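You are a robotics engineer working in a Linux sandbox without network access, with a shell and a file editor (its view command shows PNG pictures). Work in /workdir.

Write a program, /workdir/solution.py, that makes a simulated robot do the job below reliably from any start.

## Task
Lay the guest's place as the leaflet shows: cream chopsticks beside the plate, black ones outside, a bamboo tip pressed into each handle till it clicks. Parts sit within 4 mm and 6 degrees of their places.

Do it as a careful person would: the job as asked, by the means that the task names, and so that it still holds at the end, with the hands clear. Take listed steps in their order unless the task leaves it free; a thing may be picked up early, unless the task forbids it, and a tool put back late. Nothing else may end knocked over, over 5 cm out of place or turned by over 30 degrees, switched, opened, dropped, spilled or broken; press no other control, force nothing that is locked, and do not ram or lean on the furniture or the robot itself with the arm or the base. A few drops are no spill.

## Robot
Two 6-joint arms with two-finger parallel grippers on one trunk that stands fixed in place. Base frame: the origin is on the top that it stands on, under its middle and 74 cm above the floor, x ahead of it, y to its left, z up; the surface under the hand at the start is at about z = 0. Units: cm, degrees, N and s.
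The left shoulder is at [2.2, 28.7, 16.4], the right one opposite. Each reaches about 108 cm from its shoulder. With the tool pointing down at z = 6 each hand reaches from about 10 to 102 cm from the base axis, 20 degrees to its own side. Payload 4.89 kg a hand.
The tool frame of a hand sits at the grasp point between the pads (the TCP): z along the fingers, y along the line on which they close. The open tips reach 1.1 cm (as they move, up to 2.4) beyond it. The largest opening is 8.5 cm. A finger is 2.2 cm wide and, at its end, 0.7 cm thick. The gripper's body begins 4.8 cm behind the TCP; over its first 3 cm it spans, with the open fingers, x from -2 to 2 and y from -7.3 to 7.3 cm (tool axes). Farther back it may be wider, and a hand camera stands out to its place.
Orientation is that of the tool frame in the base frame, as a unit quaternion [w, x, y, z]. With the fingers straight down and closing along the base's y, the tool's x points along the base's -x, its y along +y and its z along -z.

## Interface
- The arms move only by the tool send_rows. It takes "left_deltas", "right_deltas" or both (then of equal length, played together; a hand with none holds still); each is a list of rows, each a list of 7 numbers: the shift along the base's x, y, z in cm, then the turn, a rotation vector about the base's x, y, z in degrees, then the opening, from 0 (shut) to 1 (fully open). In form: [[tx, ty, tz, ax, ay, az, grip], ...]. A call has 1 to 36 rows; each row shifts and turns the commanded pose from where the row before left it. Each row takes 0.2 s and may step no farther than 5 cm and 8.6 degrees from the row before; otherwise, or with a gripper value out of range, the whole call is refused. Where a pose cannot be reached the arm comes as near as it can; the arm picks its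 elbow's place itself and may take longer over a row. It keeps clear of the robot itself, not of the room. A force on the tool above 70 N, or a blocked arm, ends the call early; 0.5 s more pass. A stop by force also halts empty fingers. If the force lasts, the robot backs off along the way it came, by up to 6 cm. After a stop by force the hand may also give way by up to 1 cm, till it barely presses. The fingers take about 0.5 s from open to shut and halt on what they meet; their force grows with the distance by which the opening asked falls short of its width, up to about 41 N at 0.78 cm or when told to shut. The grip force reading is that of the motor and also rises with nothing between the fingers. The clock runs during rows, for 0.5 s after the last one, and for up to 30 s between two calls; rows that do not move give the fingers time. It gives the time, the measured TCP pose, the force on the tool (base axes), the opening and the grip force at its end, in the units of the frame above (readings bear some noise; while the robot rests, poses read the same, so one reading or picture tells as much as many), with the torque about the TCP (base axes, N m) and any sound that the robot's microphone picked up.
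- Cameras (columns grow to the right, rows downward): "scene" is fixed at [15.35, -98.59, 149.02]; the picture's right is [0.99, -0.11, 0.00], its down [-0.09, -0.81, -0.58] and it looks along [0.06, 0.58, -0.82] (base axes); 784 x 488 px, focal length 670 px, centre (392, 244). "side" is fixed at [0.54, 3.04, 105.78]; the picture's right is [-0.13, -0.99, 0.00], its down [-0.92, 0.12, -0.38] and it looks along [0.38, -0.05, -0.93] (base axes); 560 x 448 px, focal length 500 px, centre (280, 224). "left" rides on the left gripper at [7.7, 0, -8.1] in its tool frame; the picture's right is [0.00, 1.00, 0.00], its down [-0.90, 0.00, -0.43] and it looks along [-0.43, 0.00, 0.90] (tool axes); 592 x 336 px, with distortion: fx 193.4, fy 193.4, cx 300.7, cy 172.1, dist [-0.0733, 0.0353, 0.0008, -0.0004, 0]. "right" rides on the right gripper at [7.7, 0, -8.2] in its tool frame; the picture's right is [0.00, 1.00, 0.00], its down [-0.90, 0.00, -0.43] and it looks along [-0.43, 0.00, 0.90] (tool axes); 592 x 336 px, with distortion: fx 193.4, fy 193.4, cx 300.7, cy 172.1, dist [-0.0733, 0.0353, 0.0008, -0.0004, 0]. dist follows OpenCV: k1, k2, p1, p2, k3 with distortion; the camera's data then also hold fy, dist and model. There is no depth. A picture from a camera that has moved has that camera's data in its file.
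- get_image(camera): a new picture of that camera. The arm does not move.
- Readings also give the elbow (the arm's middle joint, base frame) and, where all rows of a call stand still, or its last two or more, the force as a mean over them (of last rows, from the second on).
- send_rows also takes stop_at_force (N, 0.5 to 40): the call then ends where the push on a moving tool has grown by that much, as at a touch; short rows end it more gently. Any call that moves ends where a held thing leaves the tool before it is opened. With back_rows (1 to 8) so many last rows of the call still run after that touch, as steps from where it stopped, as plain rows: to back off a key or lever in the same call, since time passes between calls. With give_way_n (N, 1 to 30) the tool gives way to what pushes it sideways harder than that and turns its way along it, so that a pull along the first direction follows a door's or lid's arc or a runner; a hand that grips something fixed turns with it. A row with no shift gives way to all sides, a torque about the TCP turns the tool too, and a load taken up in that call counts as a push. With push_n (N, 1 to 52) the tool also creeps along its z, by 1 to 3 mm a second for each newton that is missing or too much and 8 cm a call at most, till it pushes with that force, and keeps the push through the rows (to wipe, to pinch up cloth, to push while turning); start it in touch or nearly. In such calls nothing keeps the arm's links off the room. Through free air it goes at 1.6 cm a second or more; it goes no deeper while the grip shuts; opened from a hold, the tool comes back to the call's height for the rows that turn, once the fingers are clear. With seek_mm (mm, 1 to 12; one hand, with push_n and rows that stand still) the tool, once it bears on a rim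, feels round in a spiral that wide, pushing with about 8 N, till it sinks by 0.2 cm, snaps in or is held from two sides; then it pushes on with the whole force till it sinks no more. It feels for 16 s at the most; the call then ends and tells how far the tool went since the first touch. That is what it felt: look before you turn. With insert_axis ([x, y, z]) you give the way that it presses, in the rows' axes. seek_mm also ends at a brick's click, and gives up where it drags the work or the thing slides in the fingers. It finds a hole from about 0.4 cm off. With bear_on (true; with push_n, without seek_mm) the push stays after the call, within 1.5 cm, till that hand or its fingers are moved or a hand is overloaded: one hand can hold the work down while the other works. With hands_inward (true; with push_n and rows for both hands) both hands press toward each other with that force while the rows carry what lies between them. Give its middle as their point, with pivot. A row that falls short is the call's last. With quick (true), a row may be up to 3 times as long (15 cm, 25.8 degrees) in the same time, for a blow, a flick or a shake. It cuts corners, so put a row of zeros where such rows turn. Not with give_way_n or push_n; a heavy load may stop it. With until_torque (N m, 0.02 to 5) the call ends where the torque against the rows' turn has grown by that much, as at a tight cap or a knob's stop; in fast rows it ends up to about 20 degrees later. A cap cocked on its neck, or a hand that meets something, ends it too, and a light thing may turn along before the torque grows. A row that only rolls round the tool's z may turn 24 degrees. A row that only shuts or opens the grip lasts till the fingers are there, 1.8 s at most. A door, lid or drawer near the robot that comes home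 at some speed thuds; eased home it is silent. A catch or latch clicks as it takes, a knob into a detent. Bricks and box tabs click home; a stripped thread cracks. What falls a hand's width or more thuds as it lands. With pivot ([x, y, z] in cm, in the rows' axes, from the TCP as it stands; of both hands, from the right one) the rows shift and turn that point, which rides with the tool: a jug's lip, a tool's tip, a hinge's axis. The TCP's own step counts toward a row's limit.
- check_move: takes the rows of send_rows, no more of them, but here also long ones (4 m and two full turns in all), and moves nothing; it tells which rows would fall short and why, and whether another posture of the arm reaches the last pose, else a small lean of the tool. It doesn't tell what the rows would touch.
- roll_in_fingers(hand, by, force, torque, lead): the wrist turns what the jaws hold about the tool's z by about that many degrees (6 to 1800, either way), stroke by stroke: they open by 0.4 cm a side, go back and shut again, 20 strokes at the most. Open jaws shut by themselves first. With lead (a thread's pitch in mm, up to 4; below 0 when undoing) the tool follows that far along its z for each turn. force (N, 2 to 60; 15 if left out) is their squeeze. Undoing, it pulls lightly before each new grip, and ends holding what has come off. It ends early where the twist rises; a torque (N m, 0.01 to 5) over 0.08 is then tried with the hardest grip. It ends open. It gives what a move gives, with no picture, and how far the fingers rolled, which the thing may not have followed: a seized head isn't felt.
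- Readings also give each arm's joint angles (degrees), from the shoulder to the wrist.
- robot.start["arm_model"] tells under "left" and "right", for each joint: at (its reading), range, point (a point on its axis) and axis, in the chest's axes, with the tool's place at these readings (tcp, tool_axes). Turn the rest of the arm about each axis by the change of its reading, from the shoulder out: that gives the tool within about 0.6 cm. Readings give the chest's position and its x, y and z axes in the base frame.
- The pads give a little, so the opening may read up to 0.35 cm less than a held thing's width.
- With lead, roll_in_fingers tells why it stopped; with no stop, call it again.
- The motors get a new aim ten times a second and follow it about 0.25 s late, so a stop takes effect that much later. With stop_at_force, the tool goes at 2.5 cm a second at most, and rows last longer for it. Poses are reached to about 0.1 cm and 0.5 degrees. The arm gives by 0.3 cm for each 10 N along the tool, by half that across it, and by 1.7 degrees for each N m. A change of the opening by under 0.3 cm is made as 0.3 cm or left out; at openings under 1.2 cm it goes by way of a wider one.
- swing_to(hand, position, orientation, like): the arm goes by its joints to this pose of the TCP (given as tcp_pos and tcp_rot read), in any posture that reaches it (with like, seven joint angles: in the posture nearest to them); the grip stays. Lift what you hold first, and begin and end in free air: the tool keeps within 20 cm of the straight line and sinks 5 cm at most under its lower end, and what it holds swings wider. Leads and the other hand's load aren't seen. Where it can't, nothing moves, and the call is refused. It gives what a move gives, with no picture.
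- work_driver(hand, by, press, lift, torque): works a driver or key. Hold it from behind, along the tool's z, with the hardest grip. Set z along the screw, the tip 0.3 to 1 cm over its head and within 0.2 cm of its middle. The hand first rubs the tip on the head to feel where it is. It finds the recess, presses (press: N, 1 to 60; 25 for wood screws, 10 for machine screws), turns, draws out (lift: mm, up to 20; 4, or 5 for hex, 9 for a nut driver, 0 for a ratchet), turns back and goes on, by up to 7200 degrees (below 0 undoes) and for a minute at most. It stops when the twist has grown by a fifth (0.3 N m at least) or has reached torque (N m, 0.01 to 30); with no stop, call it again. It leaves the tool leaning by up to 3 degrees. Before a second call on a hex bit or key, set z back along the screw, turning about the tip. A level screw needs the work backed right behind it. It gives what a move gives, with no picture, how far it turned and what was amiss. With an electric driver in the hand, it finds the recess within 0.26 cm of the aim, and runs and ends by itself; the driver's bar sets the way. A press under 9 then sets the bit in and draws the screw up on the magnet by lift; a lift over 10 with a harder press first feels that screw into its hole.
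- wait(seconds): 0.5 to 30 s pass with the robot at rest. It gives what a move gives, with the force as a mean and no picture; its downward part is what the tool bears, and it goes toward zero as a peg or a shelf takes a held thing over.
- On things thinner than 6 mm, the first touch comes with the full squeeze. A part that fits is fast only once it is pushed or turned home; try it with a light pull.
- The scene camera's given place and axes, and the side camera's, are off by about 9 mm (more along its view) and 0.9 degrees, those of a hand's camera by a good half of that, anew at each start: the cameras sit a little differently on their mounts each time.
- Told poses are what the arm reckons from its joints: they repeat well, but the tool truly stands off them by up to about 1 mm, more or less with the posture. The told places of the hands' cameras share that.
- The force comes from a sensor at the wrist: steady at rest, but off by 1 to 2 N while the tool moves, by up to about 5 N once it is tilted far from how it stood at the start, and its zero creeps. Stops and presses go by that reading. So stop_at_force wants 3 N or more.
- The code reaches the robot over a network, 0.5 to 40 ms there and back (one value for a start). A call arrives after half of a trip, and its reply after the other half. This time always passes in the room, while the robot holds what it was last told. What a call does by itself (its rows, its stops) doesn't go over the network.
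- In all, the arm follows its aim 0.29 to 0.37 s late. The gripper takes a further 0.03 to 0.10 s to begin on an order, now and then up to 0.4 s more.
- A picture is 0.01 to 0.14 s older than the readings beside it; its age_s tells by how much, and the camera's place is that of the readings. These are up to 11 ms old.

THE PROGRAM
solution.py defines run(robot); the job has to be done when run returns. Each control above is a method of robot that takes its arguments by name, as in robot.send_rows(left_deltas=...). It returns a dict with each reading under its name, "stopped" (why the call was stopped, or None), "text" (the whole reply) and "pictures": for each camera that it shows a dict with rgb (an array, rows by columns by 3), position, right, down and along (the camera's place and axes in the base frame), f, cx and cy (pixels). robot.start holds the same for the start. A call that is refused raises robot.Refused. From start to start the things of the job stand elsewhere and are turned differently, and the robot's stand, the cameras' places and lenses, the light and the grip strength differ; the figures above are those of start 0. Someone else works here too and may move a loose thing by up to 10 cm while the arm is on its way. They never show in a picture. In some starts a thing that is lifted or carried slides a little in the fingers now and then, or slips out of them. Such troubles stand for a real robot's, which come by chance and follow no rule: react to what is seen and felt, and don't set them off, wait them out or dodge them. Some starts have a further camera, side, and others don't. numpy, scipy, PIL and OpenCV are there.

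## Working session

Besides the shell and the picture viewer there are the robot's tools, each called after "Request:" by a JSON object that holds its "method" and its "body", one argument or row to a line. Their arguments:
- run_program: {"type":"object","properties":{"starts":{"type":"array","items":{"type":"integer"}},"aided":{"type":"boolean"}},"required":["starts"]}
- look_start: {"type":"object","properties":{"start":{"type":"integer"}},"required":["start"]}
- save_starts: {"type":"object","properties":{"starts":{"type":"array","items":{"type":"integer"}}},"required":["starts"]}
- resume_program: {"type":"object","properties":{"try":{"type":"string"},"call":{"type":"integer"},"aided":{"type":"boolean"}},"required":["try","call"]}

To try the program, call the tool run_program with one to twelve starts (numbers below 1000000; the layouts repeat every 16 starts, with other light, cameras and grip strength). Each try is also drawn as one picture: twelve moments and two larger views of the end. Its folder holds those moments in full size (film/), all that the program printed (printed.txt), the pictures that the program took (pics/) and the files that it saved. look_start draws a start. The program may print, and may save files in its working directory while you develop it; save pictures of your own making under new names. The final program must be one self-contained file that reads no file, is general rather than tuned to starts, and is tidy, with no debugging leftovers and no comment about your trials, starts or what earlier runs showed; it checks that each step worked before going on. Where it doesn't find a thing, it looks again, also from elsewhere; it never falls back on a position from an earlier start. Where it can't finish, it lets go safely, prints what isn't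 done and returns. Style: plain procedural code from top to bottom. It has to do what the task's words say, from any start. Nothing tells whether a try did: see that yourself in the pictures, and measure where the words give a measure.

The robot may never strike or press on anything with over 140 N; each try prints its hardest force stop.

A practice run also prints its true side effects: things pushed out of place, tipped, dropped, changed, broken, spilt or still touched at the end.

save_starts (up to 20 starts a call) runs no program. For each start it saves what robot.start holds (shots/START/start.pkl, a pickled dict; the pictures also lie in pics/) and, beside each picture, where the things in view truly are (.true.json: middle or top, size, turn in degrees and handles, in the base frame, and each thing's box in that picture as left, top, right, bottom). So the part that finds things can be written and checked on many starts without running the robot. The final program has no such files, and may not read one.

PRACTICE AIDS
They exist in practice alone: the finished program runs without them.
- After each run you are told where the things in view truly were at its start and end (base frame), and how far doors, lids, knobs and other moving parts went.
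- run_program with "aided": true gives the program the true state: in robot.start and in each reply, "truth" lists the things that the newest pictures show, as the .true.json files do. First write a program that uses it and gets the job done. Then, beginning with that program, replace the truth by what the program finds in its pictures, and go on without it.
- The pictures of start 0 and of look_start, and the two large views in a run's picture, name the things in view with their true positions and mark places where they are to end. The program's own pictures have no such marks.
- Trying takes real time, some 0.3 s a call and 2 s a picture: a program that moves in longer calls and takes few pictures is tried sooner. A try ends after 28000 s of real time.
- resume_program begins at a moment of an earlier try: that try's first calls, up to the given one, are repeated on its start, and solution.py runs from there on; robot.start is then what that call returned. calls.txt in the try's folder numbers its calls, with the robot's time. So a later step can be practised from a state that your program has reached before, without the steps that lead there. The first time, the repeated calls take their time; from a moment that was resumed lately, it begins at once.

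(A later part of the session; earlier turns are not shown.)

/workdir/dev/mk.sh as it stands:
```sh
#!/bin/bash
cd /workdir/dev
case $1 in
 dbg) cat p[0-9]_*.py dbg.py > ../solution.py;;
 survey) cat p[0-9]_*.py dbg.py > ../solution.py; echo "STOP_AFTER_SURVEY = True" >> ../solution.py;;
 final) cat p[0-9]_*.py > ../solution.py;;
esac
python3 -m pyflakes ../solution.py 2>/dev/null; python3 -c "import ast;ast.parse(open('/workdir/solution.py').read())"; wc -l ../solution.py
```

```bash
cd /workdir/dev; cat p6_survey.py p7_steps.py; cat dbg.py ds.py
```

```text
# ---------------------------------------------------------------- looking the table over

def sight(views, kind, place, slack):
    """The place of a part that should be about there."""
    place = fit_thing(views, kind, place, slack)
    if max(clarity(view, kind, place) for view in views) < 0.5:
        raise Setback(f"no {kind} part is where one was expected")
    return place


def sight_board(job, view):
    board, _, count = fit_board([view], job.board, job.mount[view.hand], job.covered, FREE_BOARD)
    if count < 25 or np.hypot(*(board - job.board)[:2]) > 1.0:
        raise Setback("the board has moved")
    job.board = board


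def error(job, part, place):
    """How far a part at this place is from where it belongs; a turn counts by how far it shifts the ends."""
    goal = target(job, part)
    turn = wrap(place[3] - goal[3], 180 if part.kind == "rest" else 360)
    return max(np.hypot(*(place - goal)[:2]), abs(np.radians(turn)) * SHAPES[part.kind][0] / 2)


def inspect(job, hand, part):
    """Looks down on a part that has been laid and measures it against the board."""
    yaws = sorted(part.place[3] + np.arange(0, 360, 90 if part.kind in RIMS else 180), key=lambda yaw: abs(wrap(yaw - job.aim[hand][3])))
    view = look_from(job, hand, [camera_pose(part.place[:3] + 21 * UP - 2 * heading(yaw), yaw, tilt) for tilt in (15, 0) for yaw in yaws])
    sight_board(job, view)
    part.place = sight([view], part.kind, part.place, (2.5, 1.0, 0, 5, 0))
    if part.mate and part.mate.clicked:
        part.mate.place = displaced(part.place, SEATED)
    return error(job, part, part.place)


def find_board(job, hand):
    """Finds the board from high up. Its gold lines tell which side is the guest's; later it is taken not to have turned about."""
    for x, y, yaw in ((30, 0, 0), (26, 10, -30), (26, -10, 30)):
        view = look_from(job, hand, [camera_pose([x, y, 46], yaw, tilt) for tilt in (8, 0)])
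        for rough in search(view, "board", BOARD_TOP, 1):
            fits = [fit_board([view], displaced(rough, yaw=turn), job.mount[hand], job.covered, FREE_BOTH, (8, 4, 2, 1.5)) for turn in (0, 180)]
            board, _, count = max(fits, key=lambda fit: -abs(wrap(fit[0][3] - job.board[3])) if job.covered else fit[2])
            if count > 60:
                job.board = fit_board([view], np.r_[rough[:3], board[3:]], job.mount[hand], job.covered, FREE_BOARD)[0]
                return view
    raise Setback("the board is not to be seen")


def calibrate(job, hand):
    """Turns the hand about its axis above the board, which shows just how the camera sits on it."""
    views = [look_from(job, hand, [np.r_[job.board[:2], 15, yaw * SIDE[hand], 0, 0]]) for yaw in (-90, 0, 90)]
    board, mount, count = fit_board(views, job.board, np.zeros(6), (), FREE_BOTH, (12, 8, 5, 3, 1.5))
    if count < 350:
        raise Setback(f"the {hand} camera does not see the board's lines")
    job.board, job.mount[hand], job.grey[hand] = board, mount, table_grey(views, board)


def note_fixtures(job, view):
    """What the hands must keep off: the leaning leaflet, the wall on the left, and the camera pole with its clamp."""
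    leaflet = displaced(find_leaflet(view, job.board), slope=63)
    job.fixtures = [(displaced(leaflet, 14.8), (15, 28, 0.1, 0)), (np.array([30, job.board[1] + 106, 0, 0, 0]), (100, 50, 100, 0)),
                    (np.array([3.0, 0, 5, 0, 0]), (9, 5, 6, 0)), (ORIGIN, (0, 0, 100, 5))]
    job.table = to_thing(np.r_[leaflet[:4], 0], GROUND)[..., 0] < -0.5


def settled(job, part, place):
    """The place, at the exact height and slope of the part's tray or of its place on the board if it is near those."""
    goal = target(job, part)
    for height, slope in ([(goal[2], goal[4])] if error(job, part, place) < 1.0 else []) + [(STORED[part.kind], 0.0)]:
        if abs(place[2] - height) < 0.35 and abs(place[4] - slope) < 3:
            return np.r_[place[:2], height, place[3], slope]
    return place


def find_parts(job, views):
    """Looks for each part where it was last seen, and for the others all over the table. True if all are found."""
    loose = [part for part in job.parts if not part.clicked]
    for part in loose:
        last, part.place = target(job, part) if part.done else part.place, None
        near = [] if last is None else showing(views, last)
        if near:
            place = fit_thing(near, part.kind, last, (1.5, 0.8, 1.0, 4, 6))
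            if evidence(near, part.kind, place) > 0.5:
                part.place = settled(job, part, place)
    for kind in ("plate", "cup", "rest", *HANDLES, "tip"):
        for part in job.parts:
            if part.clicked:
                part.place = None if part.mate.place is None else displaced(part.mate.place, SEATED)
        missing = [part for part in loose if part.kind == kind and part.place is None]
        taken = [outside(part.kind, part.place, GROUND)[0] > 0.6 for part in job.parts if part.kind == kind and part.place is not None]
        places = find_things(views, kind, len(missing), np.all([job.table, *taken], 0)) if missing else []
        for part, place in zip(missing, sorted(places, key=lambda place: np.hypot(*(place - job.board)[:2]))):
            part.place = settled(job, part, place)
    return all(part.place is not None for part in job.parts)


def survey(job):
    """Finds the board and all parts, from further places if need be, and notes which parts lie as they should."""
    for forward, shift, height in ((2, 0, 30), (-7, 7, 26), (7, -6, 33)):
        views = []
        for hand in HANDS:
            park(job, other(hand))
            set_jaws(job, hand, JAWS)
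            if not job.mount[hand].any():
                if hand == "left":
                    find_board(job, hand)
                calibrate(job, hand)
            if hand == "left":
                overview = find_board(job, hand)
                if not job.fixtures:
                    note_fixtures(job, overview)
            for out in (-4, 12, 27, 40):
                point = np.array([job.board[0] + forward, job.board[1] + (out + shift) * SIDE[hand], height])
                views.append(look_from(job, hand, [camera_pose(point + back, 90 * SIDE[hand], 8) for back in ([0, 0, 0], [0, -8 * SIDE[hand], 2])]))
        if find_parts(job, views):
            break
    else:
        raise Setback("not found: " + ", ".join(part.name for part in job.parts if part.place is None))
    for part in job.parts:
        if part.kind == "tip":
            part.done = part.clicked and part.mate.done
        else:
            off = error(job, part, part.place) if part.place[2] == target(job, part)[2] else np.inf
            part.done = off < 1.0 and inspect(job, "right", part) < TOLERANCE


# ---------------------------------------------------------------- taking and laying

def holds(job, hand, part):
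    return abs(reading(job, hand, "width") - GRIPPED[part.kind]) < 0.3


def take(job, hand, part, grasp):
    """Looks at the part from close by, grips it and checks the grip."""
    travel(job, hand, backed(carried(grasp, ORIGIN, part.place), 4.5))
    part.place = sight([look(job, hand)], part.kind, part.place, (2.5, 1.0, 0, 5, 0))
    pose = carried(grasp, ORIGIN, part.place)
    go(job, hand, backed(pose, 4.0))
    if feel(job, hand, (pose - job.aim[hand])[:3], 5.0, step=0.2):
        short = np.linalg.norm((pose - job.aim[hand])[:3])
        go(job, hand, backed(job.aim[hand], 0.25 if short < 1.2 else 3.0), step=0.3)
        if short >= 1.2:
            raise Setback(f"something is in the way to the {part.name}")
    job.load[hand] = SimpleNamespace(part=part, pose=measured_pose(job, hand), home=job.aim[hand])
    set_jaws(job, hand, 0.0)
    if not holds(job, hand, part):
        raise Setback(f"the fingers did not get the {part.name}")


def sight_load(job, hand, views, slack):
    """Sees how the part sits in the fingers now."""
    load, pose = job.load[hand], measured_pose(job, hand)
    if not holds(job, hand, load.part):
        raise Setback(f"the {load.part.name} has slipped")
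    load.part.place, load.pose = sight(views, load.part.kind, riding(load.part.place, load.pose, pose), slack), pose


def release(job, hand):
    """Opens the fingers and draws them off the part."""
    load, job.load[hand] = job.load[hand], None
    load.part.place = riding(load.part.place, load.pose, measured_pose(job, hand))
    set_jaws(job, hand, OPENING[load.part.kind])
    go(job, hand, backed(job.aim[hand], 4.5), step=0.7)


def set_down(job, hand, part, turn=0.0):
    """Lines the held part up above its place and lowers it till it stands; the rest has to sink into its frame."""
    load = job.load[hand]
    for _ in range(4):
        view = look(job, hand)
        sight_board(job, view)
        sight_load(job, hand, [view], (2.5, 0.3, 0.8 * (part.kind in RIMS), 0.5, 0))
        goal = target(job, part, turn)
        pose = carried(load.pose, part.place, goal)
        go(job, hand, np.r_[pose[:2], job.aim[hand][2], pose[3:]], step=0.5, turn=2.0)
        feel(job, hand, (pose[2] - 0.7 - job.aim[hand][2]) * UP, 3.0)
        if part.kind != "rest" or job.aim[hand][2] - pose[2] < 0.22:
            release(job, hand)
            part.place[[2, 4]] = goal[[2, 4]]
            job.covered.add(part.kind)
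            return
        go(job, hand, moved(job.aim[hand], 1.5 * UP), step=0.5)
    raise Setback(f"the {part.name} does not settle in its place")


def lay(job, part):
    for tolerance in (0.18, 0.22, TOLERANCE, TOLERANCE):
        hand, grasp, turn = plan_carry(job, part)
        take(job, hand, part, grasp)
        go(job, hand, moved(job.aim[hand], 2 * UP), step=0.5)
        above = moved(carried(job.load[hand].pose, part.place, target(job, part, turn)), 2 * UP)
        if error(job, part, part.place) > 1.5 or abs(wrap(above[3] - job.aim[hand][3])) > 10:
            travel(job, hand, above)
        set_down(job, hand, part, turn)
        if inspect(job, hand, part) < tolerance:
            return
    raise Setback(f"the {part.name} does not stay in its place")


# ---------------------------------------------------------------- joining

def look_from_aside(job, hand, handle):
    """A view of the handle's mouth from the side, which shows how high the other hand holds the tip."""
    near = np.sign(to_thing(handle.place, shoulder(hand))[1])
    points = [to_base(handle.place, [along, 13 * side, 14]) for along in (0, -4, -8) for side in (near, -near)]
    poses = [camera_pose(point, handle.place[3], -10) for point in points]
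    return look_from(job, hand, [pose for pose in poses if reachable(job, **{hand: [moved(pose, 5 * UP), pose]})])


def press_home(job, hand, tip, handle_place, rise):
    """Presses the tip along the handle, aiming that much above its mouth. True if it clicked; if not, draws it back."""
    load, axis = job.load[hand], thing_axes(handle_place)[:, 0]
    go(job, hand, *(carried(load.pose, tip.place, displaced(handle_place, SEATED + gap, up=rise)) for gap in (3.0, 1.6)), step=0.5, turn=2.0)
    start = job.aim[hand]
    for _ in range(2):
        feel(job, hand, -2.6 * axis, 14)
        depth = (start - job.aim[hand])[:3] @ axis
        if "snap" in job.reply["text"] or "click" in job.reply["text"]:
            feel(job, hand, 0.05 * (reading(job, hand, "ft_force") @ axis) * axis, 40, step=0.3)
            return True
        if not 1.4 < depth < 2.5:
            break
    feel(job, hand, (depth + 1.8) * axis, 40, step=0.3)
    return False


def join(job, tip):
    """One hand holds the handle just clear of the rest while the other presses the tip into it."""
    handle = tip.mate
    hand, grasp, hold = plan_joining(job, tip)
    helper = other(hand)
    take(job, hand, tip, grasp)
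    go(job, hand, moved(job.aim[hand], 2 * UP), step=0.5)
    travel(job, hand, carried(job.load[hand].pose, tip.place, displaced(handle.place, SEATED + 3.4, up=0.8)))
    for rise in (0.0, 0.0, -0.15, 0.15):
        aside = look_from_aside(job, helper, handle)
        take(job, helper, handle, hold)
        go(job, helper, moved(job.aim[helper], LIFT * UP), step=0.1)
        view = look(job, hand)
        sight_board(job, view)
        for each in (view, aside):
            fit_board([each], job.board, job.mount[each.hand], job.covered, FREE_CAMERA)
        sight_load(job, hand, [view, aside], (1.5, 0.3, 1.0, 0, 7))
        lifted = riding(handle.place, job.load[helper].pose, measured_pose(job, helper))
        tip.clicked = press_home(job, hand, tip, sight([view], handle.kind, lifted, (0.8, 0.5, 0, 1.5, 0)), rise)
        if tip.clicked:
            release(job, hand)
        set_down(job, helper, handle)
        if tip.clicked:
            park(job, helper)
            return None if inspect(job, hand, handle) < 0.22 else lay(job, handle)
    raise Setback(f"the {tip.name} does not click home")


def let_go(job):
    """Puts down what the hands hold, where it came from if they can get there, and lifts them."""
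    for hand in sorted(HANDS, key=lambda hand: not (job.load[hand] and job.load[hand].part.kind == "tip")):
        load = job.load[hand]
        if load and holds(job, hand, load.part):
            if np.hypot(*(job.aim[hand] - load.home)[:2]) > 1.0:
                path = way_to(job, hand, moved(load.home, 2 * UP))
                if path:
                    go(job, hand, *path, step=2.0, turn=5.0)
            feel(job, hand, min(load.home[2] - 1.0 - job.aim[hand][2], -0.3) * UP, 3.0)
        if load:
            release(job, hand)
    for hand in HANDS:
        if job.aim[hand][2] < 14:
            go(job, hand, backed(job.aim[hand], 14 - job.aim[hand][2]), step=2.0)


# ---------------------------------------------------------------- the job

def new_part(name, kind, goal, mate=None):
    return SimpleNamespace(name=name, kind=kind, goal=goal, mate=mate, place=None, clicked=False, done=False)


def list_parts():
    """The parts in the leaflet's order, each with its place on the board."""
    handles = [new_part(f"{kind} handle {k + 1}", kind, (u, BUTT_V + 8.3, 1.04, 90, STICK_SLOPE))
               for k, (kind, u) in enumerate(zip(("cream", "cream", "black", "black"), LANES))]
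    tips = [new_part(f"tip {k + 1}", "tip", (u, BUTT_V + 8.3 + SEATED, 1.85, 90, STICK_SLOPE), handles[k])
            for k, u in enumerate(LANES)]
    for tip in tips:
        tip.mate.mate = tip
    return [new_part("chopstick rest", "rest", (*REST_SPOT, 0.9, 0, 0)), *handles, *tips,
            new_part("cup", "cup", (*CUP_SPOT, 2.6, 0, 0)), new_part("plate", "plate", (*PLATE_SPOT, 1.2, 0, 0))]


def work(job):
    """Looks the table over and does what is still to do. True if there was nothing."""
    let_go(job)
    survey(job)
    undone = [part for part in job.parts if not part.done]
    for part in undone:
        if not part.clicked:
            (join if part.kind == "tip" else lay)(job, part)
        part.done = True
    return not undone


def run(robot):
    job = SimpleNamespace(robot=robot, reply=robot.start, parts=list_parts(), board=None, covered=set(), fixtures=[], table=None,
                          aim={}, grip=dict.fromkeys(HANDS, 1.0), load=dict.fromkeys(HANDS),
                          mount=dict.fromkeys(HANDS, np.zeros(6)), grey=dict.fromkeys(HANDS, np.full(3, 110.0)))
    for hand in HANDS:
        job.aim[hand] = measured_pose(job, hand)
    for hand in HANDS:
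        raised = np.r_[job.aim[hand][:2], max(job.aim[hand][2], 35.0), job.aim[hand][3:]]
        go(job, hand, raised, np.r_[38.0, raised[1:]])
    for _ in range(ROUNDS):
        try:
            if work(job):
                break
        except Setback as setback:
            print(f"Setback: {setback}.")
    try:
        let_go(job)
        for hand in HANDS:
            park(job, hand)
    except Setback as setback:
        print(f"Setback: {setback}.")
    undone = [part.name for part in job.parts if not part.done]
    print("Not done: " + ", ".join(undone) + "." if undone else "The place is laid.")


# ======== debugging wrappers (development only)
import pickle, sys, time, traceback, builtins
np.set_printoptions(precision=2, suppress=True, linewidth=220)
_LOG = open('log.txt', 'w', buffering=1)
def log(*a): builtins.print(*a, file=_LOG)
def print(*a): log('!!', *a); builtins.print(*a)
def kind_of(name):
    for k, n in (('cream', 'cream'), ('black', 'black'), ('tip', 'bamboo'), ('rest', 'k rest'), ('plate', 'plate'), ('cup', 'cup'), ('board', 'board')):
        if n in name: return k
def tplace(t):
    k = kind_of(t['name']); c = list(t['centre'])
    if k in ('cream', 'black', 'tip'): return np.array(c + [t['yaw'] + 90, 90 - t['tilt']], float)
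    if k == 'board': c[2] = 1.0
    return np.array(c + [t['yaw'], t['tilt']], float)
class Spy:
    def __init__(s, robot): s.r = robot; s.last = {}; s.n = {}
    def __getattr__(s, name):
        f = getattr(s.r, name)
        if name not in ('get_image', 'send_rows', 'check_move', 'wait'): return f
        def g(**k):
            s.n[name] = s.n.get(name, 0) + 1
            s.last[name] = r = f(**k); return r
        return g
_look, _send, _run, _reachable, _sight, _go, _inspect, _survey, _feel = look, send, run, reachable, sight, go, inspect, survey, feel
_N = [0]; _JOB = [None]; STOP_AFTER_SURVEY = False
def _stack(n=4):
    f = sys._getframe(2); names = []
    while f and len(names) < n:
        if not f.f_code.co_name.startswith(('<', '_', 'wrapped')) and f.f_code.co_name not in ('run', 'look_from', 'work') and f.f_code.co_name not in names: names.append(f.f_code.co_name)
        f = f.f_back
    return names
def look(job, hand):
    _JOB[0] = job
    v = _look(job, hand)
    v.truth = job.robot.last['get_image'].get('truth') or []
    if _N[0] == 0: log('get_image keys', list(job.robot.last['get_image']))
    d = {a: b for a, b in vars(v).items() if a != 'layers'}
    d['rgb'] = v.rgb.astype(np.uint8); d['aim'] = job.aim[hand]; d['by'] = _stack(3)
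    d['board'] = job.board; d['mount'] = dict(job.mount); d['t'] = job.reply.get('t'); d['covered'] = set(job.covered)
    d['parts'] = [(p.name, p.kind, p.place) for p in job.parts]; d['pose'] = measured_pose(job, hand)
    d['load'] = {h: l and (l.part.name, l.part.kind, riding(l.part.place, l.pose, measured_pose(job, h))) for h, l in job.load.items()}
    pickle.dump(d, open(f'v{_N[0]:03d}.pkl', 'wb')); log(f'  [v{_N[0]:03d} {hand} {" ".join(d["by"])} call {sum(job.robot.n.values())}]'); _N[0] += 1
    return v
def _terr(truth, kind, place):
    ts = [tplace(t) for t in truth if kind_of(t['name']) == kind]
    if not ts: return None
    t = min(ts, key=lambda t: np.linalg.norm(t[:3] - place[:3]))
    if kind in RIMS: return np.r_[place[:3] - t[:3], t[4]]
    return np.r_[to_thing(t, place[:3]), wrap(place[3] - t[3], 180 if kind == 'rest' else 360), place[4] - t[4]]
def sight(views, kind, place, slack):
    try: f = _sight(views, kind, place, slack)
    except Setback:
        log('     sight FAILED', kind, 'exp-truth', _terr(views[0].truth, kind, place)); raise
    log('     sight', kind, 'moved', np.r_[to_thing(place, f[:3]), f[3:] - place[3:]], 'err', _terr(views[0].truth, kind, f), 'clar', np.array([clarity(v, kind, f) for v in views]))
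    return f
def inspect(job, hand, part):
    e = _inspect(job, hand, part); truth = job.robot.last['get_image'].get('truth') or []
    b = [tplace(t) for t in truth if kind_of(t['name']) == 'board']
    log('     inspect', part.name, round(e, 2), to_thing(job.board, part.place[:3])[:2] - part.goal[:2], 'board err', (job.board - b[0])[[0, 1]] if b else None)
    return e
def survey(job):
    t = time.process_time(); log('== survey t', job.reply['t']); truth = {}
    n0 = _N[0]
    try: _survey(job)
    finally:
        for k in range(n0, _N[0]):
            for x in pickle.load(open(f'v{k:03d}.pkl', 'rb'))['truth']: truth[x['name'], tuple(x['centre'])] = x
        log('   board', job.board, 'mount', job.mount, 'cpu', round(time.process_time() - t), 'leaf', job.fixtures and job.fixtures[0][0])
        for p in job.parts: log('   stock', p.name, p.place, p.done, None if p.place is None else _terr(list(truth.values()), p.kind, p.place))
    if STOP_AFTER_SURVEY: raise SystemError('stop')
def send(job, hand, rows, **o):
    s = _send(job, hand, rows, **o)
    extra = [l for l in job.reply['text'].split('\n') if not l.startswith(('t:', 'left_', 'right_', 'chest', 'left joints', 'right joints', 'truth'))]
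    if extra: log('  >>', job.reply['t'], hand, ' '.join(_stack()[1:]), ':', ' | '.join(extra).replace("the force on the tool changed by as much as was asked; the commanded pose now lies on the row's line, as far along as the tool got", 'touch')[:300], reading(job, hand, 'ft_force'), reading(job, hand, 'width'))
    return s
def go(job, hand, *poses, **o):
    try: _go(job, hand, *poses, **o)
    finally:
        miss = measured_pose(job, hand) - unwound(hand, poses[-1])
        if np.abs(miss[:3]).max() > 0.06 or np.abs(miss[3:]).max() > 0.4: log('     miss', hand, _stack(2), miss)
def feel(job, hand, shift, force, **o):
    a = job.aim[hand]; r = _feel(job, hand, shift, force, **o); d = (job.aim[hand] - a)[:3]; n = np.linalg.norm(shift) + 1e-9
    log('     feel', hand, _stack(1), 'asked %.2f went %.2f' % (n, d @ shift / n), 'aside', d - shift * (d @ shift) / n / n, r, reading(job, hand, 'ft_force'))
    return r
def reachable(job, **paths):
    r = _reachable(job, **paths)
    if not r: log('   unreach', _stack(2), {h: np.round(p[-1]) for h, p in paths.items()}, job.robot.last['check_move']['text'].replace('\n', ' ')[:110])
    return r
def _traced(name):
    f = globals()[name]
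    def wrapped(job, part, *a):
        if name in ('lay', 'join'): log('==', name, part.name, part.place, 't', job.reply['t'])
        r = f(job, part, *a)
        if name.startswith('plan'): log('   plan', r)
        return r
    globals()[name] = wrapped
for _name in ('lay', 'join', 'plan_carry', 'plan_joining'): _traced(_name)
def _verdict(job):
    truth = job.robot.get_image(camera='scene').get('truth') or []
    for k in range(_N[0] - 1, -1, -1):
        have = {}
        for t in truth: have[t['name']] = have.get(t['name'], 0) + 1
        older = pickle.load(open(f'v{k:03d}.pkl', 'rb'))['truth']
        truth += [t for t in older if t['name'] not in have]
    b = [tplace(t) for t in truth if kind_of(t['name']) == 'board']
    if not b: return
    b = np.r_[b[0][:3], job.board[3], 0]; out = []
    for p in job.parts:
        ts = [to_thing(b, tplace(t)[:3]) - p.goal[:3] for t in truth if kind_of(t['name']) == p.kind]
        out.append(min((np.linalg.norm(t) for t in ts), default=99)); log('final', p.name, min(ts, key=np.linalg.norm) if ts else None)
    print('errors', np.array(out))
def run(robot):
    spy = Spy(robot); t = time.time()
    try: _run(spy)
    except Exception: print(traceback.format_exc()[-600:])
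    if not STOP_AFTER_SURVEY: _verdict(_JOB[0])
    print('calls', spy.n, 'real', round(time.time() - t), 'cpu', round(time.process_time()))
"""data sets with recomputed mounts"""
from dv import *
def table_grey(views, board):
    ring=np.array([(u,v,-1) for u in np.arange(-20,20.1,0.5) for v in np.arange(-17,17.1,0.5) if abs(u)>18 or abs(v)>15],float)
    P=to_base(board,ring)
    return np.median(np.vstack([sample(v.rgb,project(v,P[in_sight(v,P)])) for v in views]),0)
def load(name):
    vs=views_of(name); b=truths(vs[0],'board')[0]
    for v in vs: v.told_at=v.pose[:3]+tool_axes(v.pose)@CAMERA; v.tcp=v.pose[:3]
    f=f'/tmp/mounts_{name}.pkl'
    if not os.path.exists(f):
        out={}
        for h in HANDS:
            cal=[v for v in vs[:10] if v.hand==h and v.aim[2]<21 and v.by[0] in ("see","survey")][:3]
            bb,m,n=fit_board(cal,b,np.zeros(6),(),FREE_BOTH,reaches=(10,6,3,1.5))
            out[h]=(m,table_grey(cal,bb)); print(name,h,len(cal),bb-b,m,n,out[h][1])
        pickle.dump(out,open(f,'wb'))
    out=pickle.load(open(f,'rb'))
    for i,v in enumerate(vs):
        v.mount,v.grey=out[v.hand]; v.layers={}; mounted(v,v.mount); v.i=i
    return vs
NAMES=('016_start0','017_start1','017_start7','017_start12','017_start14')
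if __name__=='__main__':
    for n in NAMES: load(n)
_D={}
def G(tag):
    r,i=tag.split('/'); n=r.replace('s','_start')
    if n not in _D: _D[n]=load(n)
    return _D[n][int(i)]
def show(v,k,f,size=130,scale=3,like=False,text=None,gain=1.3):
    e=edges_in(v,k,f); c=project(v,f[:3]) if not len(e.pixels) else (e.pixels.min(0)+e.pixels.max(0))/2
    w,h=(size,size) if np.isscalar(size) else size
    crop=(int(np.clip(c[0]-w/2,0,592-w)),int(np.clip(c[1]-h/2,0,336-h)),w,h)
    if like:
        u=SimpleNamespace(**vars(v)); u.rgb=np.dstack([layers(v,k)[...,0]*255]*3); return draw(u,None,scale,crop,text=text)
    return draw(v,None,scale,crop,px=e.pixels if len(e.pixels) else None,text=text,gain=gain)
def near(v,k,p=None):
    p=v.pose if p is None else p
    return min(truths(v,k),key=lambda t:abs(to_thing(t,p[:3])[1])+0.2*abs(to_thing(t,p[:3])[0]))
```

```bash
cd /workdir/dev; ./mk.sh survey; cat dv.py | head -80
```

```text
1186 ../solution.py
import pickle, glob, sys, os, time
import numpy as np, cv2
from types import SimpleNamespace
_src=''.join(open(f).read() for f in sorted(glob.glob('/workdir/dev/p[0-9]_*.py')))
exec(compile(_src,'sol','exec'),globals())
np.set_printoptions(precision=2, suppress=True, linewidth=170)
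def rdir(r): return glob.glob(f'/workdir/runs/{int(r):03d}_*')[0]
def V(r,i):
    d=pickle.load(open(f'{rdir(r)}/v{i:03d}.pkl','rb')); v=SimpleNamespace(**d); v.rgb=v.rgb.astype(np.float32); v.mounts=d['mount']; v.mount=d['mount'][v.hand]; v.tag=f'{r}/{i}'
    return mounted(v,v.mount)
def nviews(r): return len(glob.glob(rdir(r)+'/v*.pkl'))
def save(n,im): cv2.imwrite(f'/workdir/view/{n}.png',np.ascontiguousarray(np.clip(im,0,255).astype(np.uint8)[...,::-1]) if im.ndim==3 else np.clip(im,0,255).astype(np.uint8))
def draw(v,P=None,scale=2,crop=None,px=None,text=None,gain=1):
    im=cv2.resize(np.clip(v.rgb*gain,0,255).astype(np.uint8),None,fx=scale,fy=scale,interpolation=cv2.INTER_CUBIC)
    for Q,c in ((None if P is None else project(v,np.asarray(P,float)),(0,255,255)),(px,(255,0,255))):
        if Q is not None:
            for p in Q.reshape(-1,2): cv2.circle(im,tuple(int(round(((a+.5)*scale-.5)*8)) for a in p),8,c,-1,cv2.LINE_AA,3)
    if crop: im=im[int(crop[1]*scale):int((crop[1]+crop[3])*scale),int(crop[0]*scale):int((crop[0]+crop[2])*scale)]
    im=np.ascontiguousarray(im[::-1,::-1]); cv2.putText(im,text or v.tag,(4,14),0,0.5,(0,255,255),1)
    return im
def grid(n,ims,cols):
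    h=max(i.shape[0] for i in ims); w=max(i.shape[1] for i in ims)
    ims=[np.pad(i if i.ndim==3 else np.dstack([i]*3),((0,h-i.shape[0]),(0,w-i.shape[1]),(0,0))) for i in ims]
    while len(ims)%cols: ims.append(ims[0]*0)
    save(n,np.vstack([np.hstack(ims[i:i+cols]) for i in range(0,len(ims),cols)]))
def ortho(v,place,hx,hy,res,z=0):
    x,y=np.meshgrid(np.arange(-hx*res,hx*res+1)/res,np.arange(hy*res,-hy*res-1,-1)/res)
    P=to_base(np.asarray(place,float),np.stack([x,y,0*x+z],-1))
    px=project(v,P).astype(np.float32)
    return cv2.remap(v.rgb,px,None,cv2.INTER_CUBIC)
def ruled(im,hx,hy,res,gain=1.2):
    im=np.clip(im*gain,0,255).astype(np.uint8)
    for k in np.arange(-int(hx*2),int(hx*2)+1)/2:
        x=int(round((k+hx)*res)); cv2.line(im,(x,0),(x,10 if k%1 else 18),(0,255,255),1)
        if k%1==0: cv2.putText(im,str(int(k)),(x+2,28),0,0.4,(0,255,255),1)
    for k in np.arange(-int(hy*2),int(hy*2)+1)/2:
        y=int(round((hy-k)*res)); cv2.line(im,(0,y),(10 if k%1 else 18,y),(0,255,255),1)
    return im
def old(r,n,mount=None):
    d=pickle.load(open(f'{rdir(r)}/{n}.pkl','rb'))
    v=SimpleNamespace(rgb=d['rgb'].astype(np.float32),told_at=np.array(d['position']),told_axes=Rotation.from_matrix([d['right'],d['down'],d['along']]).as_matrix(),focal=np.array([d['f'],d['fy']]),centre=np.array([d['cx'],d['cy']]),dist=d['dist'],jaws=8.5,tag=n)
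    return mounted(v,np.array(mount))
MR=[-0.135, -0.199, 0.11, 0.136, 0.102, -0.222]; ML=[-0.233, 0.136, -0.04, 0.537, -0.316, -0.257]
def kind_of(name):
    for k,n in (('cream','cream'),('black','black'),('tip','bamboo'),('rest','k rest'),('plate','plate'),('cup','cup'),('board','board')):
        if n in name: return k
def tplace(t):
    k=kind_of(t['name']); c=list(t['centre'])
    if k in ('cream','black','tip'): return np.array(c+[t['yaw']+90,90-t['tilt']],float)
    if k=='board': c[2]=1.0
    return np.array(c+[t['yaw'],0],float)
def truths(v,k): return [tplace(t) for t in v.truth if kind_of(t['name'])==k]
def V2(name,i):
    d=pickle.load(open(glob.glob(f'/workdir/runs/{name}')[0]+f'/v{i:03d}.pkl','rb')); v=SimpleNamespace(**d); v.rgb=v.rgb.astype(np.float32); v.mounts=d['mount']; v.mount=d['mount'][v.hand]; v.tag=f'{name}/{i}'.replace('_start','s')
    return mounted(v,v.mount)
def views_of(name):
    return [V2(name,i) for i in range(len(glob.glob(f'/workdir/runs/{name}/v*.pkl')))]
```

Request:
{"method": "run_program", "body": {
  "starts": [0,1,7,14],
  "aided": true
}}

```text
start 0: the program ran to its end; ended at 595 s after 1147 calls; force stops 0; side effects: none; picture: runs/019_start0/film.png
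truly, at the start (base frame, cm): lacquer place board middle [30.2, 3.4, 0.7], turned -86.0 degrees; chopstick rest middle [26.2, 43.2, 1.4], turned -93.0 degrees; bone plate middle [43.0, 39.0, 1.7], turned -93.0 degrees; handleless cup middle [30.4, 32.0, 3.1], turned -93.0 degrees; cream chopstick handle middle [25.9, -22.2, 2.2], turned -87.0 degrees; cream chopstick handle middle [26.2, -27.2, 2.2], turned -87.0 degrees; black chopstick handle middle [26.4, -32.2, 2.2], turned -87.0 degrees; black chopstick handle middle [26.7, -37.2, 2.2], turned -87.0 degrees; bamboo tip middle [41.0, -21.5, 2.0], turned -87.0 degrees; bamboo tip middle [41.3, -26.5, 2.0], turned -87.0 degrees; bamboo tip middle [41.5, -31.4, 2.0], turned -87.0 degrees; bamboo tip middle [41.8, -36.5, 2.0], turned -87.0 degrees; place setting leaflet middle [58.6, 3.5, 13.3], turned -90.0 degrees; china tray middle [37.0, 39.4, 0.7], turned -93.0 degrees; chopstick tray middle [32.2, -29.4, 1.1], turned -87.0 degrees
truly, at the end (base frame, cm): lacquer place board middle [30.2, 3.4, 0.7], turned -86.0 degrees; chopstick rest middle [26.2, 43.2, 1.4], turned -93.0 degrees; bone plate middle [43.0, 39.0, 1.7], turned -93.0 degrees; handleless cup middle [30.4, 32.0, 3.1], turned -93.0 degrees; cream chopstick handle middle [25.9, -22.2, 2.2], turned -87.0 degrees; cream chopstick handle middle [26.2, -27.2, 2.2], turned -87.0 degrees; black chopstick handle middle [26.4, -32.2, 2.2], turned -87.0 degrees; black chopstick handle middle [26.7, -37.2, 2.2], turned -87.0 degrees; bamboo tip middle [41.0, -21.5, 2.0], turned -87.0 degrees; bamboo tip middle [41.3, -26.5, 2.0], turned -87.0 degrees; bamboo tip middle [41.5, -31.4, 2.0], turned -87.0 degrees; bamboo tip middle [41.8, -36.5, 2.0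], turned -87.0 degrees; china tray middle [37.0, 39.4, 0.7], turned -93.0 degrees; red napkin middle [51.5, -83.8, 2.3], its own corners [[47.6, -81.2, 0.1], [51.3, -93.6, 0.1], [55.9, -82.3, 3.9], [54.9, -72.1, 0.4]], 18% lying open; chopstick tray middle [32.2, -29.4, 1.1], turned -87.0 degrees
Setback: the left hand has no clear way.
Setback: the left hand has no clear way.
Setback: the left hand has no clear way.
Setback: the left hand has no clear way.
Setback: the left hand has no clear way.
Setback: the left hand has no clear way.
Setback: the left hand has no clear way.
Setback: the left hand has no clear way.
Setback: the left hand has no clear way.
Setback: the left hand has no clear way.
Not done: chopstick rest, cream handle 1, cream handle 2, black handle 3, black handle 4, tip 1, tip 2, tip 3, tip 4, cup, plate.
calls {'send_rows': 151, 'check_move': 869, 'get_image': 127} real 1175 cpu 163

start 1: the program ran to its end; ended at 426 s after 670 calls; force stops 0; side effects: none; picture: runs/019_start1/film.png
truly, at the start (base frame, cm): lacquer place board middle [30.3, -0.5, 0.7], turned -13.0 degrees; chopstick rest middle [28.5, 39.3, 1.4], turned -97.0 degrees; bone plate middle [45.0, 34.1, 1.7], turned -97.0 degrees; handleless cup middle [31.9, 27.8, 3.1], turned -97.0 degrees; cream chopstick handle middle [30.0, -24.7, 2.2], turned -88.0 degrees; cream chopstick handle middle [30.1, -29.7, 2.2], turned -88.0 degrees; black chopstick handle middle [30.3, -34.7, 2.2], turned -88.0 degrees; black chopstick handle middle [30.4, -39.7, 2.2], turned -88.0 degrees; bamboo tip middle [45.1, -24.4, 2.0], turned -88.0 degrees; bamboo tip middle [45.2, -29.4, 2.0], turned -88.0 degrees; bamboo tip middle [45.4, -34.3, 2.0], turned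 -89.0 degrees; bamboo tip middle [45.5, -39.4, 2.0], turned -88.0 degrees; place setting leaflet middle [64.0, -3.4, 13.3], turned -89.0 degrees; chopstick tray middle [36.2, -32.1, 1.1], turned -88.0 degrees; china tray middle [39.0, 34.9, 0.7], turned -97.0 degrees
truly, at the end (base frame, cm): lacquer place board middle [30.3, -0.5, 0.7], turned -13.0 degrees; chopstick rest middle [28.5, 39.3, 1.4], turned -97.0 degrees; bone plate middle [45.0, 34.1, 1.7], turned -97.0 degrees; handleless cup middle [31.9, 27.8, 3.1], turned -97.0 degrees; cream chopstick handle middle [30.0, -24.7, 2.2], turned -88.0 degrees; cream chopstick handle middle [30.1, -29.7, 2.2], turned -88.0 degrees; black chopstick handle middle [30.3, -34.7, 2.2], turned -88.0 degrees; black chopstick handle middle [30.4, -39.7, 2.2], turned -88.0 degrees; bamboo tip middle [45.1, -24.4, 2.0], turned -88.0 degrees; bamboo tip middle [45.2, -29.4, 2.0], turned -88.0 degrees; bamboo tip middle [45.4, -34.3, 2.0], turned -89.0 degrees; bamboo tip middle [45.5, -39.4, 2.0], turned -88.0 degrees; chopstick tray middle [36.2, -32.1, 1.1], turned -88.0 degrees; china tray middle [39.0, 34.9, 0.7], turned -97.0 degrees
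Setback: the left hand has no clear way.
Setback: the left hand has no clear way.
Setback: the left hand has no clear way.
Setback: the left hand has no clear way.
Setback: the left hand has no clear way.
Setback: the left hand has no clear way.
Setback: the left hand has no clear way.
Traceback (most recent call last):
  File "solution.py", line 1182, in run
    try: _run(spy)
         ~~~~^^^^^
  File "solution.py", line 1055, in run
    if work(job):
       ~~~~^^^^^
  File "solution.py", line 1035, in work
    survey(job)
    ~~~~~~^^^^^
  File "solution.py", line 1138, in survey
    if STOP_AFTER_SURVEY: raise SystemError('stop')
                          ^^^^^^^^^^^^^^^^^^^^^^^^^
SystemError: stop

calls {'send_rows': 118, 'check_move': 452, 'get_image': 100} real 832 cpu 130

start 7: the program ran to its end; ended at 75 s after 66 calls; force stops 0; side effects: none; picture: runs/019_start7/film.png
truly, at the start (base frame, cm): lacquer place board middle [31.0, 9.2, 0.7], turned 169.0 degrees; chopstick rest middle [26.2, 46.3, 1.4], turned -94.0 degrees; bone plate middle [42.9, 41.9, 1.7], turned -94.0 degrees; handleless cup middle [30.2, 35.0, 3.1], turned -94.0 degrees; cream chopstick handle middle [30.1, -16.1, 2.2], turned -87.0 degrees; cream chopstick handle middle [30.4, -21.1, 2.2], turned -87.0 degrees; black chopstick handle middle [30.6, -26.1, 2.2], turned -87.0 degrees; black chopstick handle middle [30.9, -31.1, 2.2], turned -87.0 degrees; bamboo tip middle [45.2, -15.4, 2.0], turned -87.0 degrees; bamboo tip middle [45.5, -20.4, 2.0], turned -87.0 degrees; bamboo tip middle [45.7, -25.3, 2.0], turned -87.0 degrees; bamboo tip middle [46.0, -30.4, 2.0], turned -87.0 degrees; place setting leaflet middle [65.6, 11.0, 13.3], turned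 -94.0 degrees; chopstick tray middle [36.4, -23.3, 1.1], turned -87.0 degrees; china tray middle [36.9, 42.3, 0.7], turned -94.0 degrees
truly, at the end (base frame, cm): lacquer place board middle [31.0, 9.2, 0.7], turned 169.0 degrees; chopstick rest middle [26.2, 46.3, 1.4], turned -94.0 degrees; bone plate middle [42.9, 41.9, 1.7], turned -94.0 degrees; handleless cup middle [30.2, 35.0, 3.1], turned -94.0 degrees; cream chopstick handle middle [30.1, -16.1, 2.2], turned -87.0 degrees; cream chopstick handle middle [30.4, -21.1, 2.2], turned -87.0 degrees; black chopstick handle middle [30.6, -26.1, 2.2], turned -87.0 degrees; black chopstick handle middle [30.9, -31.1, 2.2], turned -87.0 degrees; bamboo tip middle [45.2, -15.4, 2.0], turned -87.0 degrees; bamboo tip middle [45.5, -20.4, 2.0], turned -87.0 degrees; bamboo tip middle [45.7, -25.3, 2.0], turned -87.0 degrees; bamboo tip middle [46.0, -30.4, 2.0], turned -87.0 degrees; chopstick tray middle [36.4, -23.3, 1.1], turned -87.0 degrees; china tray middle [36.9, 42.3, 0.7], turned -94.0 degrees
Setback: the left camera does not see the board's lines.
Traceback (most recent call last):
  File "solution.py", line 1182, in run
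    try: _run(spy)
         ~~~~^^^^^
  File "solution.py", line 1055, in run
    if work(job):
       ~~~~^^^^^
  File "solution.py", line 1035, in work
    survey(job)
    ~~~~~~^^^^^
  File "solution.py", line 1138, in survey
    if STOP_AFTER_SURVEY: raise SystemError('stop')
                          ^^^^^^^^^^^^^^^^^^^^^^^^^
SystemError: stop

calls {'send_rows': 24, 'check_move': 22, 'get_image': 20} real 171 cpu 43

start 14: the program ran to its end; ended at 57 s after 54 calls; force stops 0; side effects: none; picture: runs/019_start14/film.png
truly, at the start (base frame, cm): lacquer place board middle [30.5, -1.2, 0.7], turned 86.0 degrees; chopstick rest middle [25.5, 36.4, 1.4], turned -88.0 degrees; bone plate middle [42.6, 33.9, 1.7], turned -88.0 degrees; handleless cup middle [30.7, 25.6, 3.1], turned -88.0 degrees; cream chopstick handle middle [32.1, -26.0, 2.2], turned -90.0 degrees; cream chopstick handle middle [32.1, -31.0, 2.2], turned -90.0 degrees; black chopstick handle middle [32.1, -36.0, 2.2], turned -90.0 degrees; black chopstick handle middle [32.1, -41.0, 2.2], turned -90.0 degrees; bamboo tip middle [47.3, -26.0, 2.0], turned -90.0 degrees; bamboo tip middle [47.3, -31.0, 2.0], turned -90.0 degrees; bamboo tip middle [47.3, -36.0, 2.0], turned -90.0 degrees; bamboo tip middle [47.3, -41.0, 2.0], turned -90.0 degrees; place setting leaflet middle [66.0, -0.9, 13.3], turned -90.0 degrees; chopstick tray middle [38.1, -33.5, 1.1], turned -90.0 degrees; china tray middle [36.6, 33.7, 0.7], turned -88.0 degrees
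truly, at the end (base frame, cm): lacquer place board middle [30.5, -1.2, 0.7], turned 86.0 degrees; chopstick rest middle [25.5, 36.4, 1.4], turned -88.0 degrees; bone plate middle [42.6, 33.9, 1.7], turned -88.0 degrees; handleless cup middle [30.7, 25.6, 3.1], turned -88.0 degrees; cream chopstick handle middle [32.1, -26.0, 2.2], turned -90.0 degrees; cream chopstick handle middle [32.1, -31.0, 2.2], turned -90.0 degrees; black chopstick handle middle [32.1, -36.0, 2.2], turned -90.0 degrees; black chopstick handle middle [32.1, -41.0, 2.2], turned -90.0 degrees; bamboo tip middle [47.3, -26.0, 2.0], turned -90.0 degrees; bamboo tip middle [47.3, -31.0, 2.0], turned -90.0 degrees; bamboo tip middle [47.3, -36.0, 2.0], turned -90.0 degrees; bamboo tip middle [47.3, -41.0, 2.0], turned -90.0 degrees; chopstick tray middle [38.1, -33.5, 1.1], turned -90.0 degrees; china tray middle [36.6, 33.7, 0.7], turned -88.0 degrees
Traceback (most recent call last):
  File "solution.py", line 1182, in run
    try: _run(spy)
         ~~~~^^^^^
  File "solution.py", line 1055, in run
    if work(job):
       ~~~~^^^^^
  File "solution.py", line 1035, in work
    survey(job)
    ~~~~~~^^^^^
  File "solution.py", line 1138, in survey
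    if STOP_AFTER_SURVEY: raise SystemError('stop')
                          ^^^^^^^^^^^^^^^^^^^^^^^^^
SystemError: stop

calls {'send_rows': 20, 'check_move': 18, 'get_image': 16} real 152 cpu 44
```

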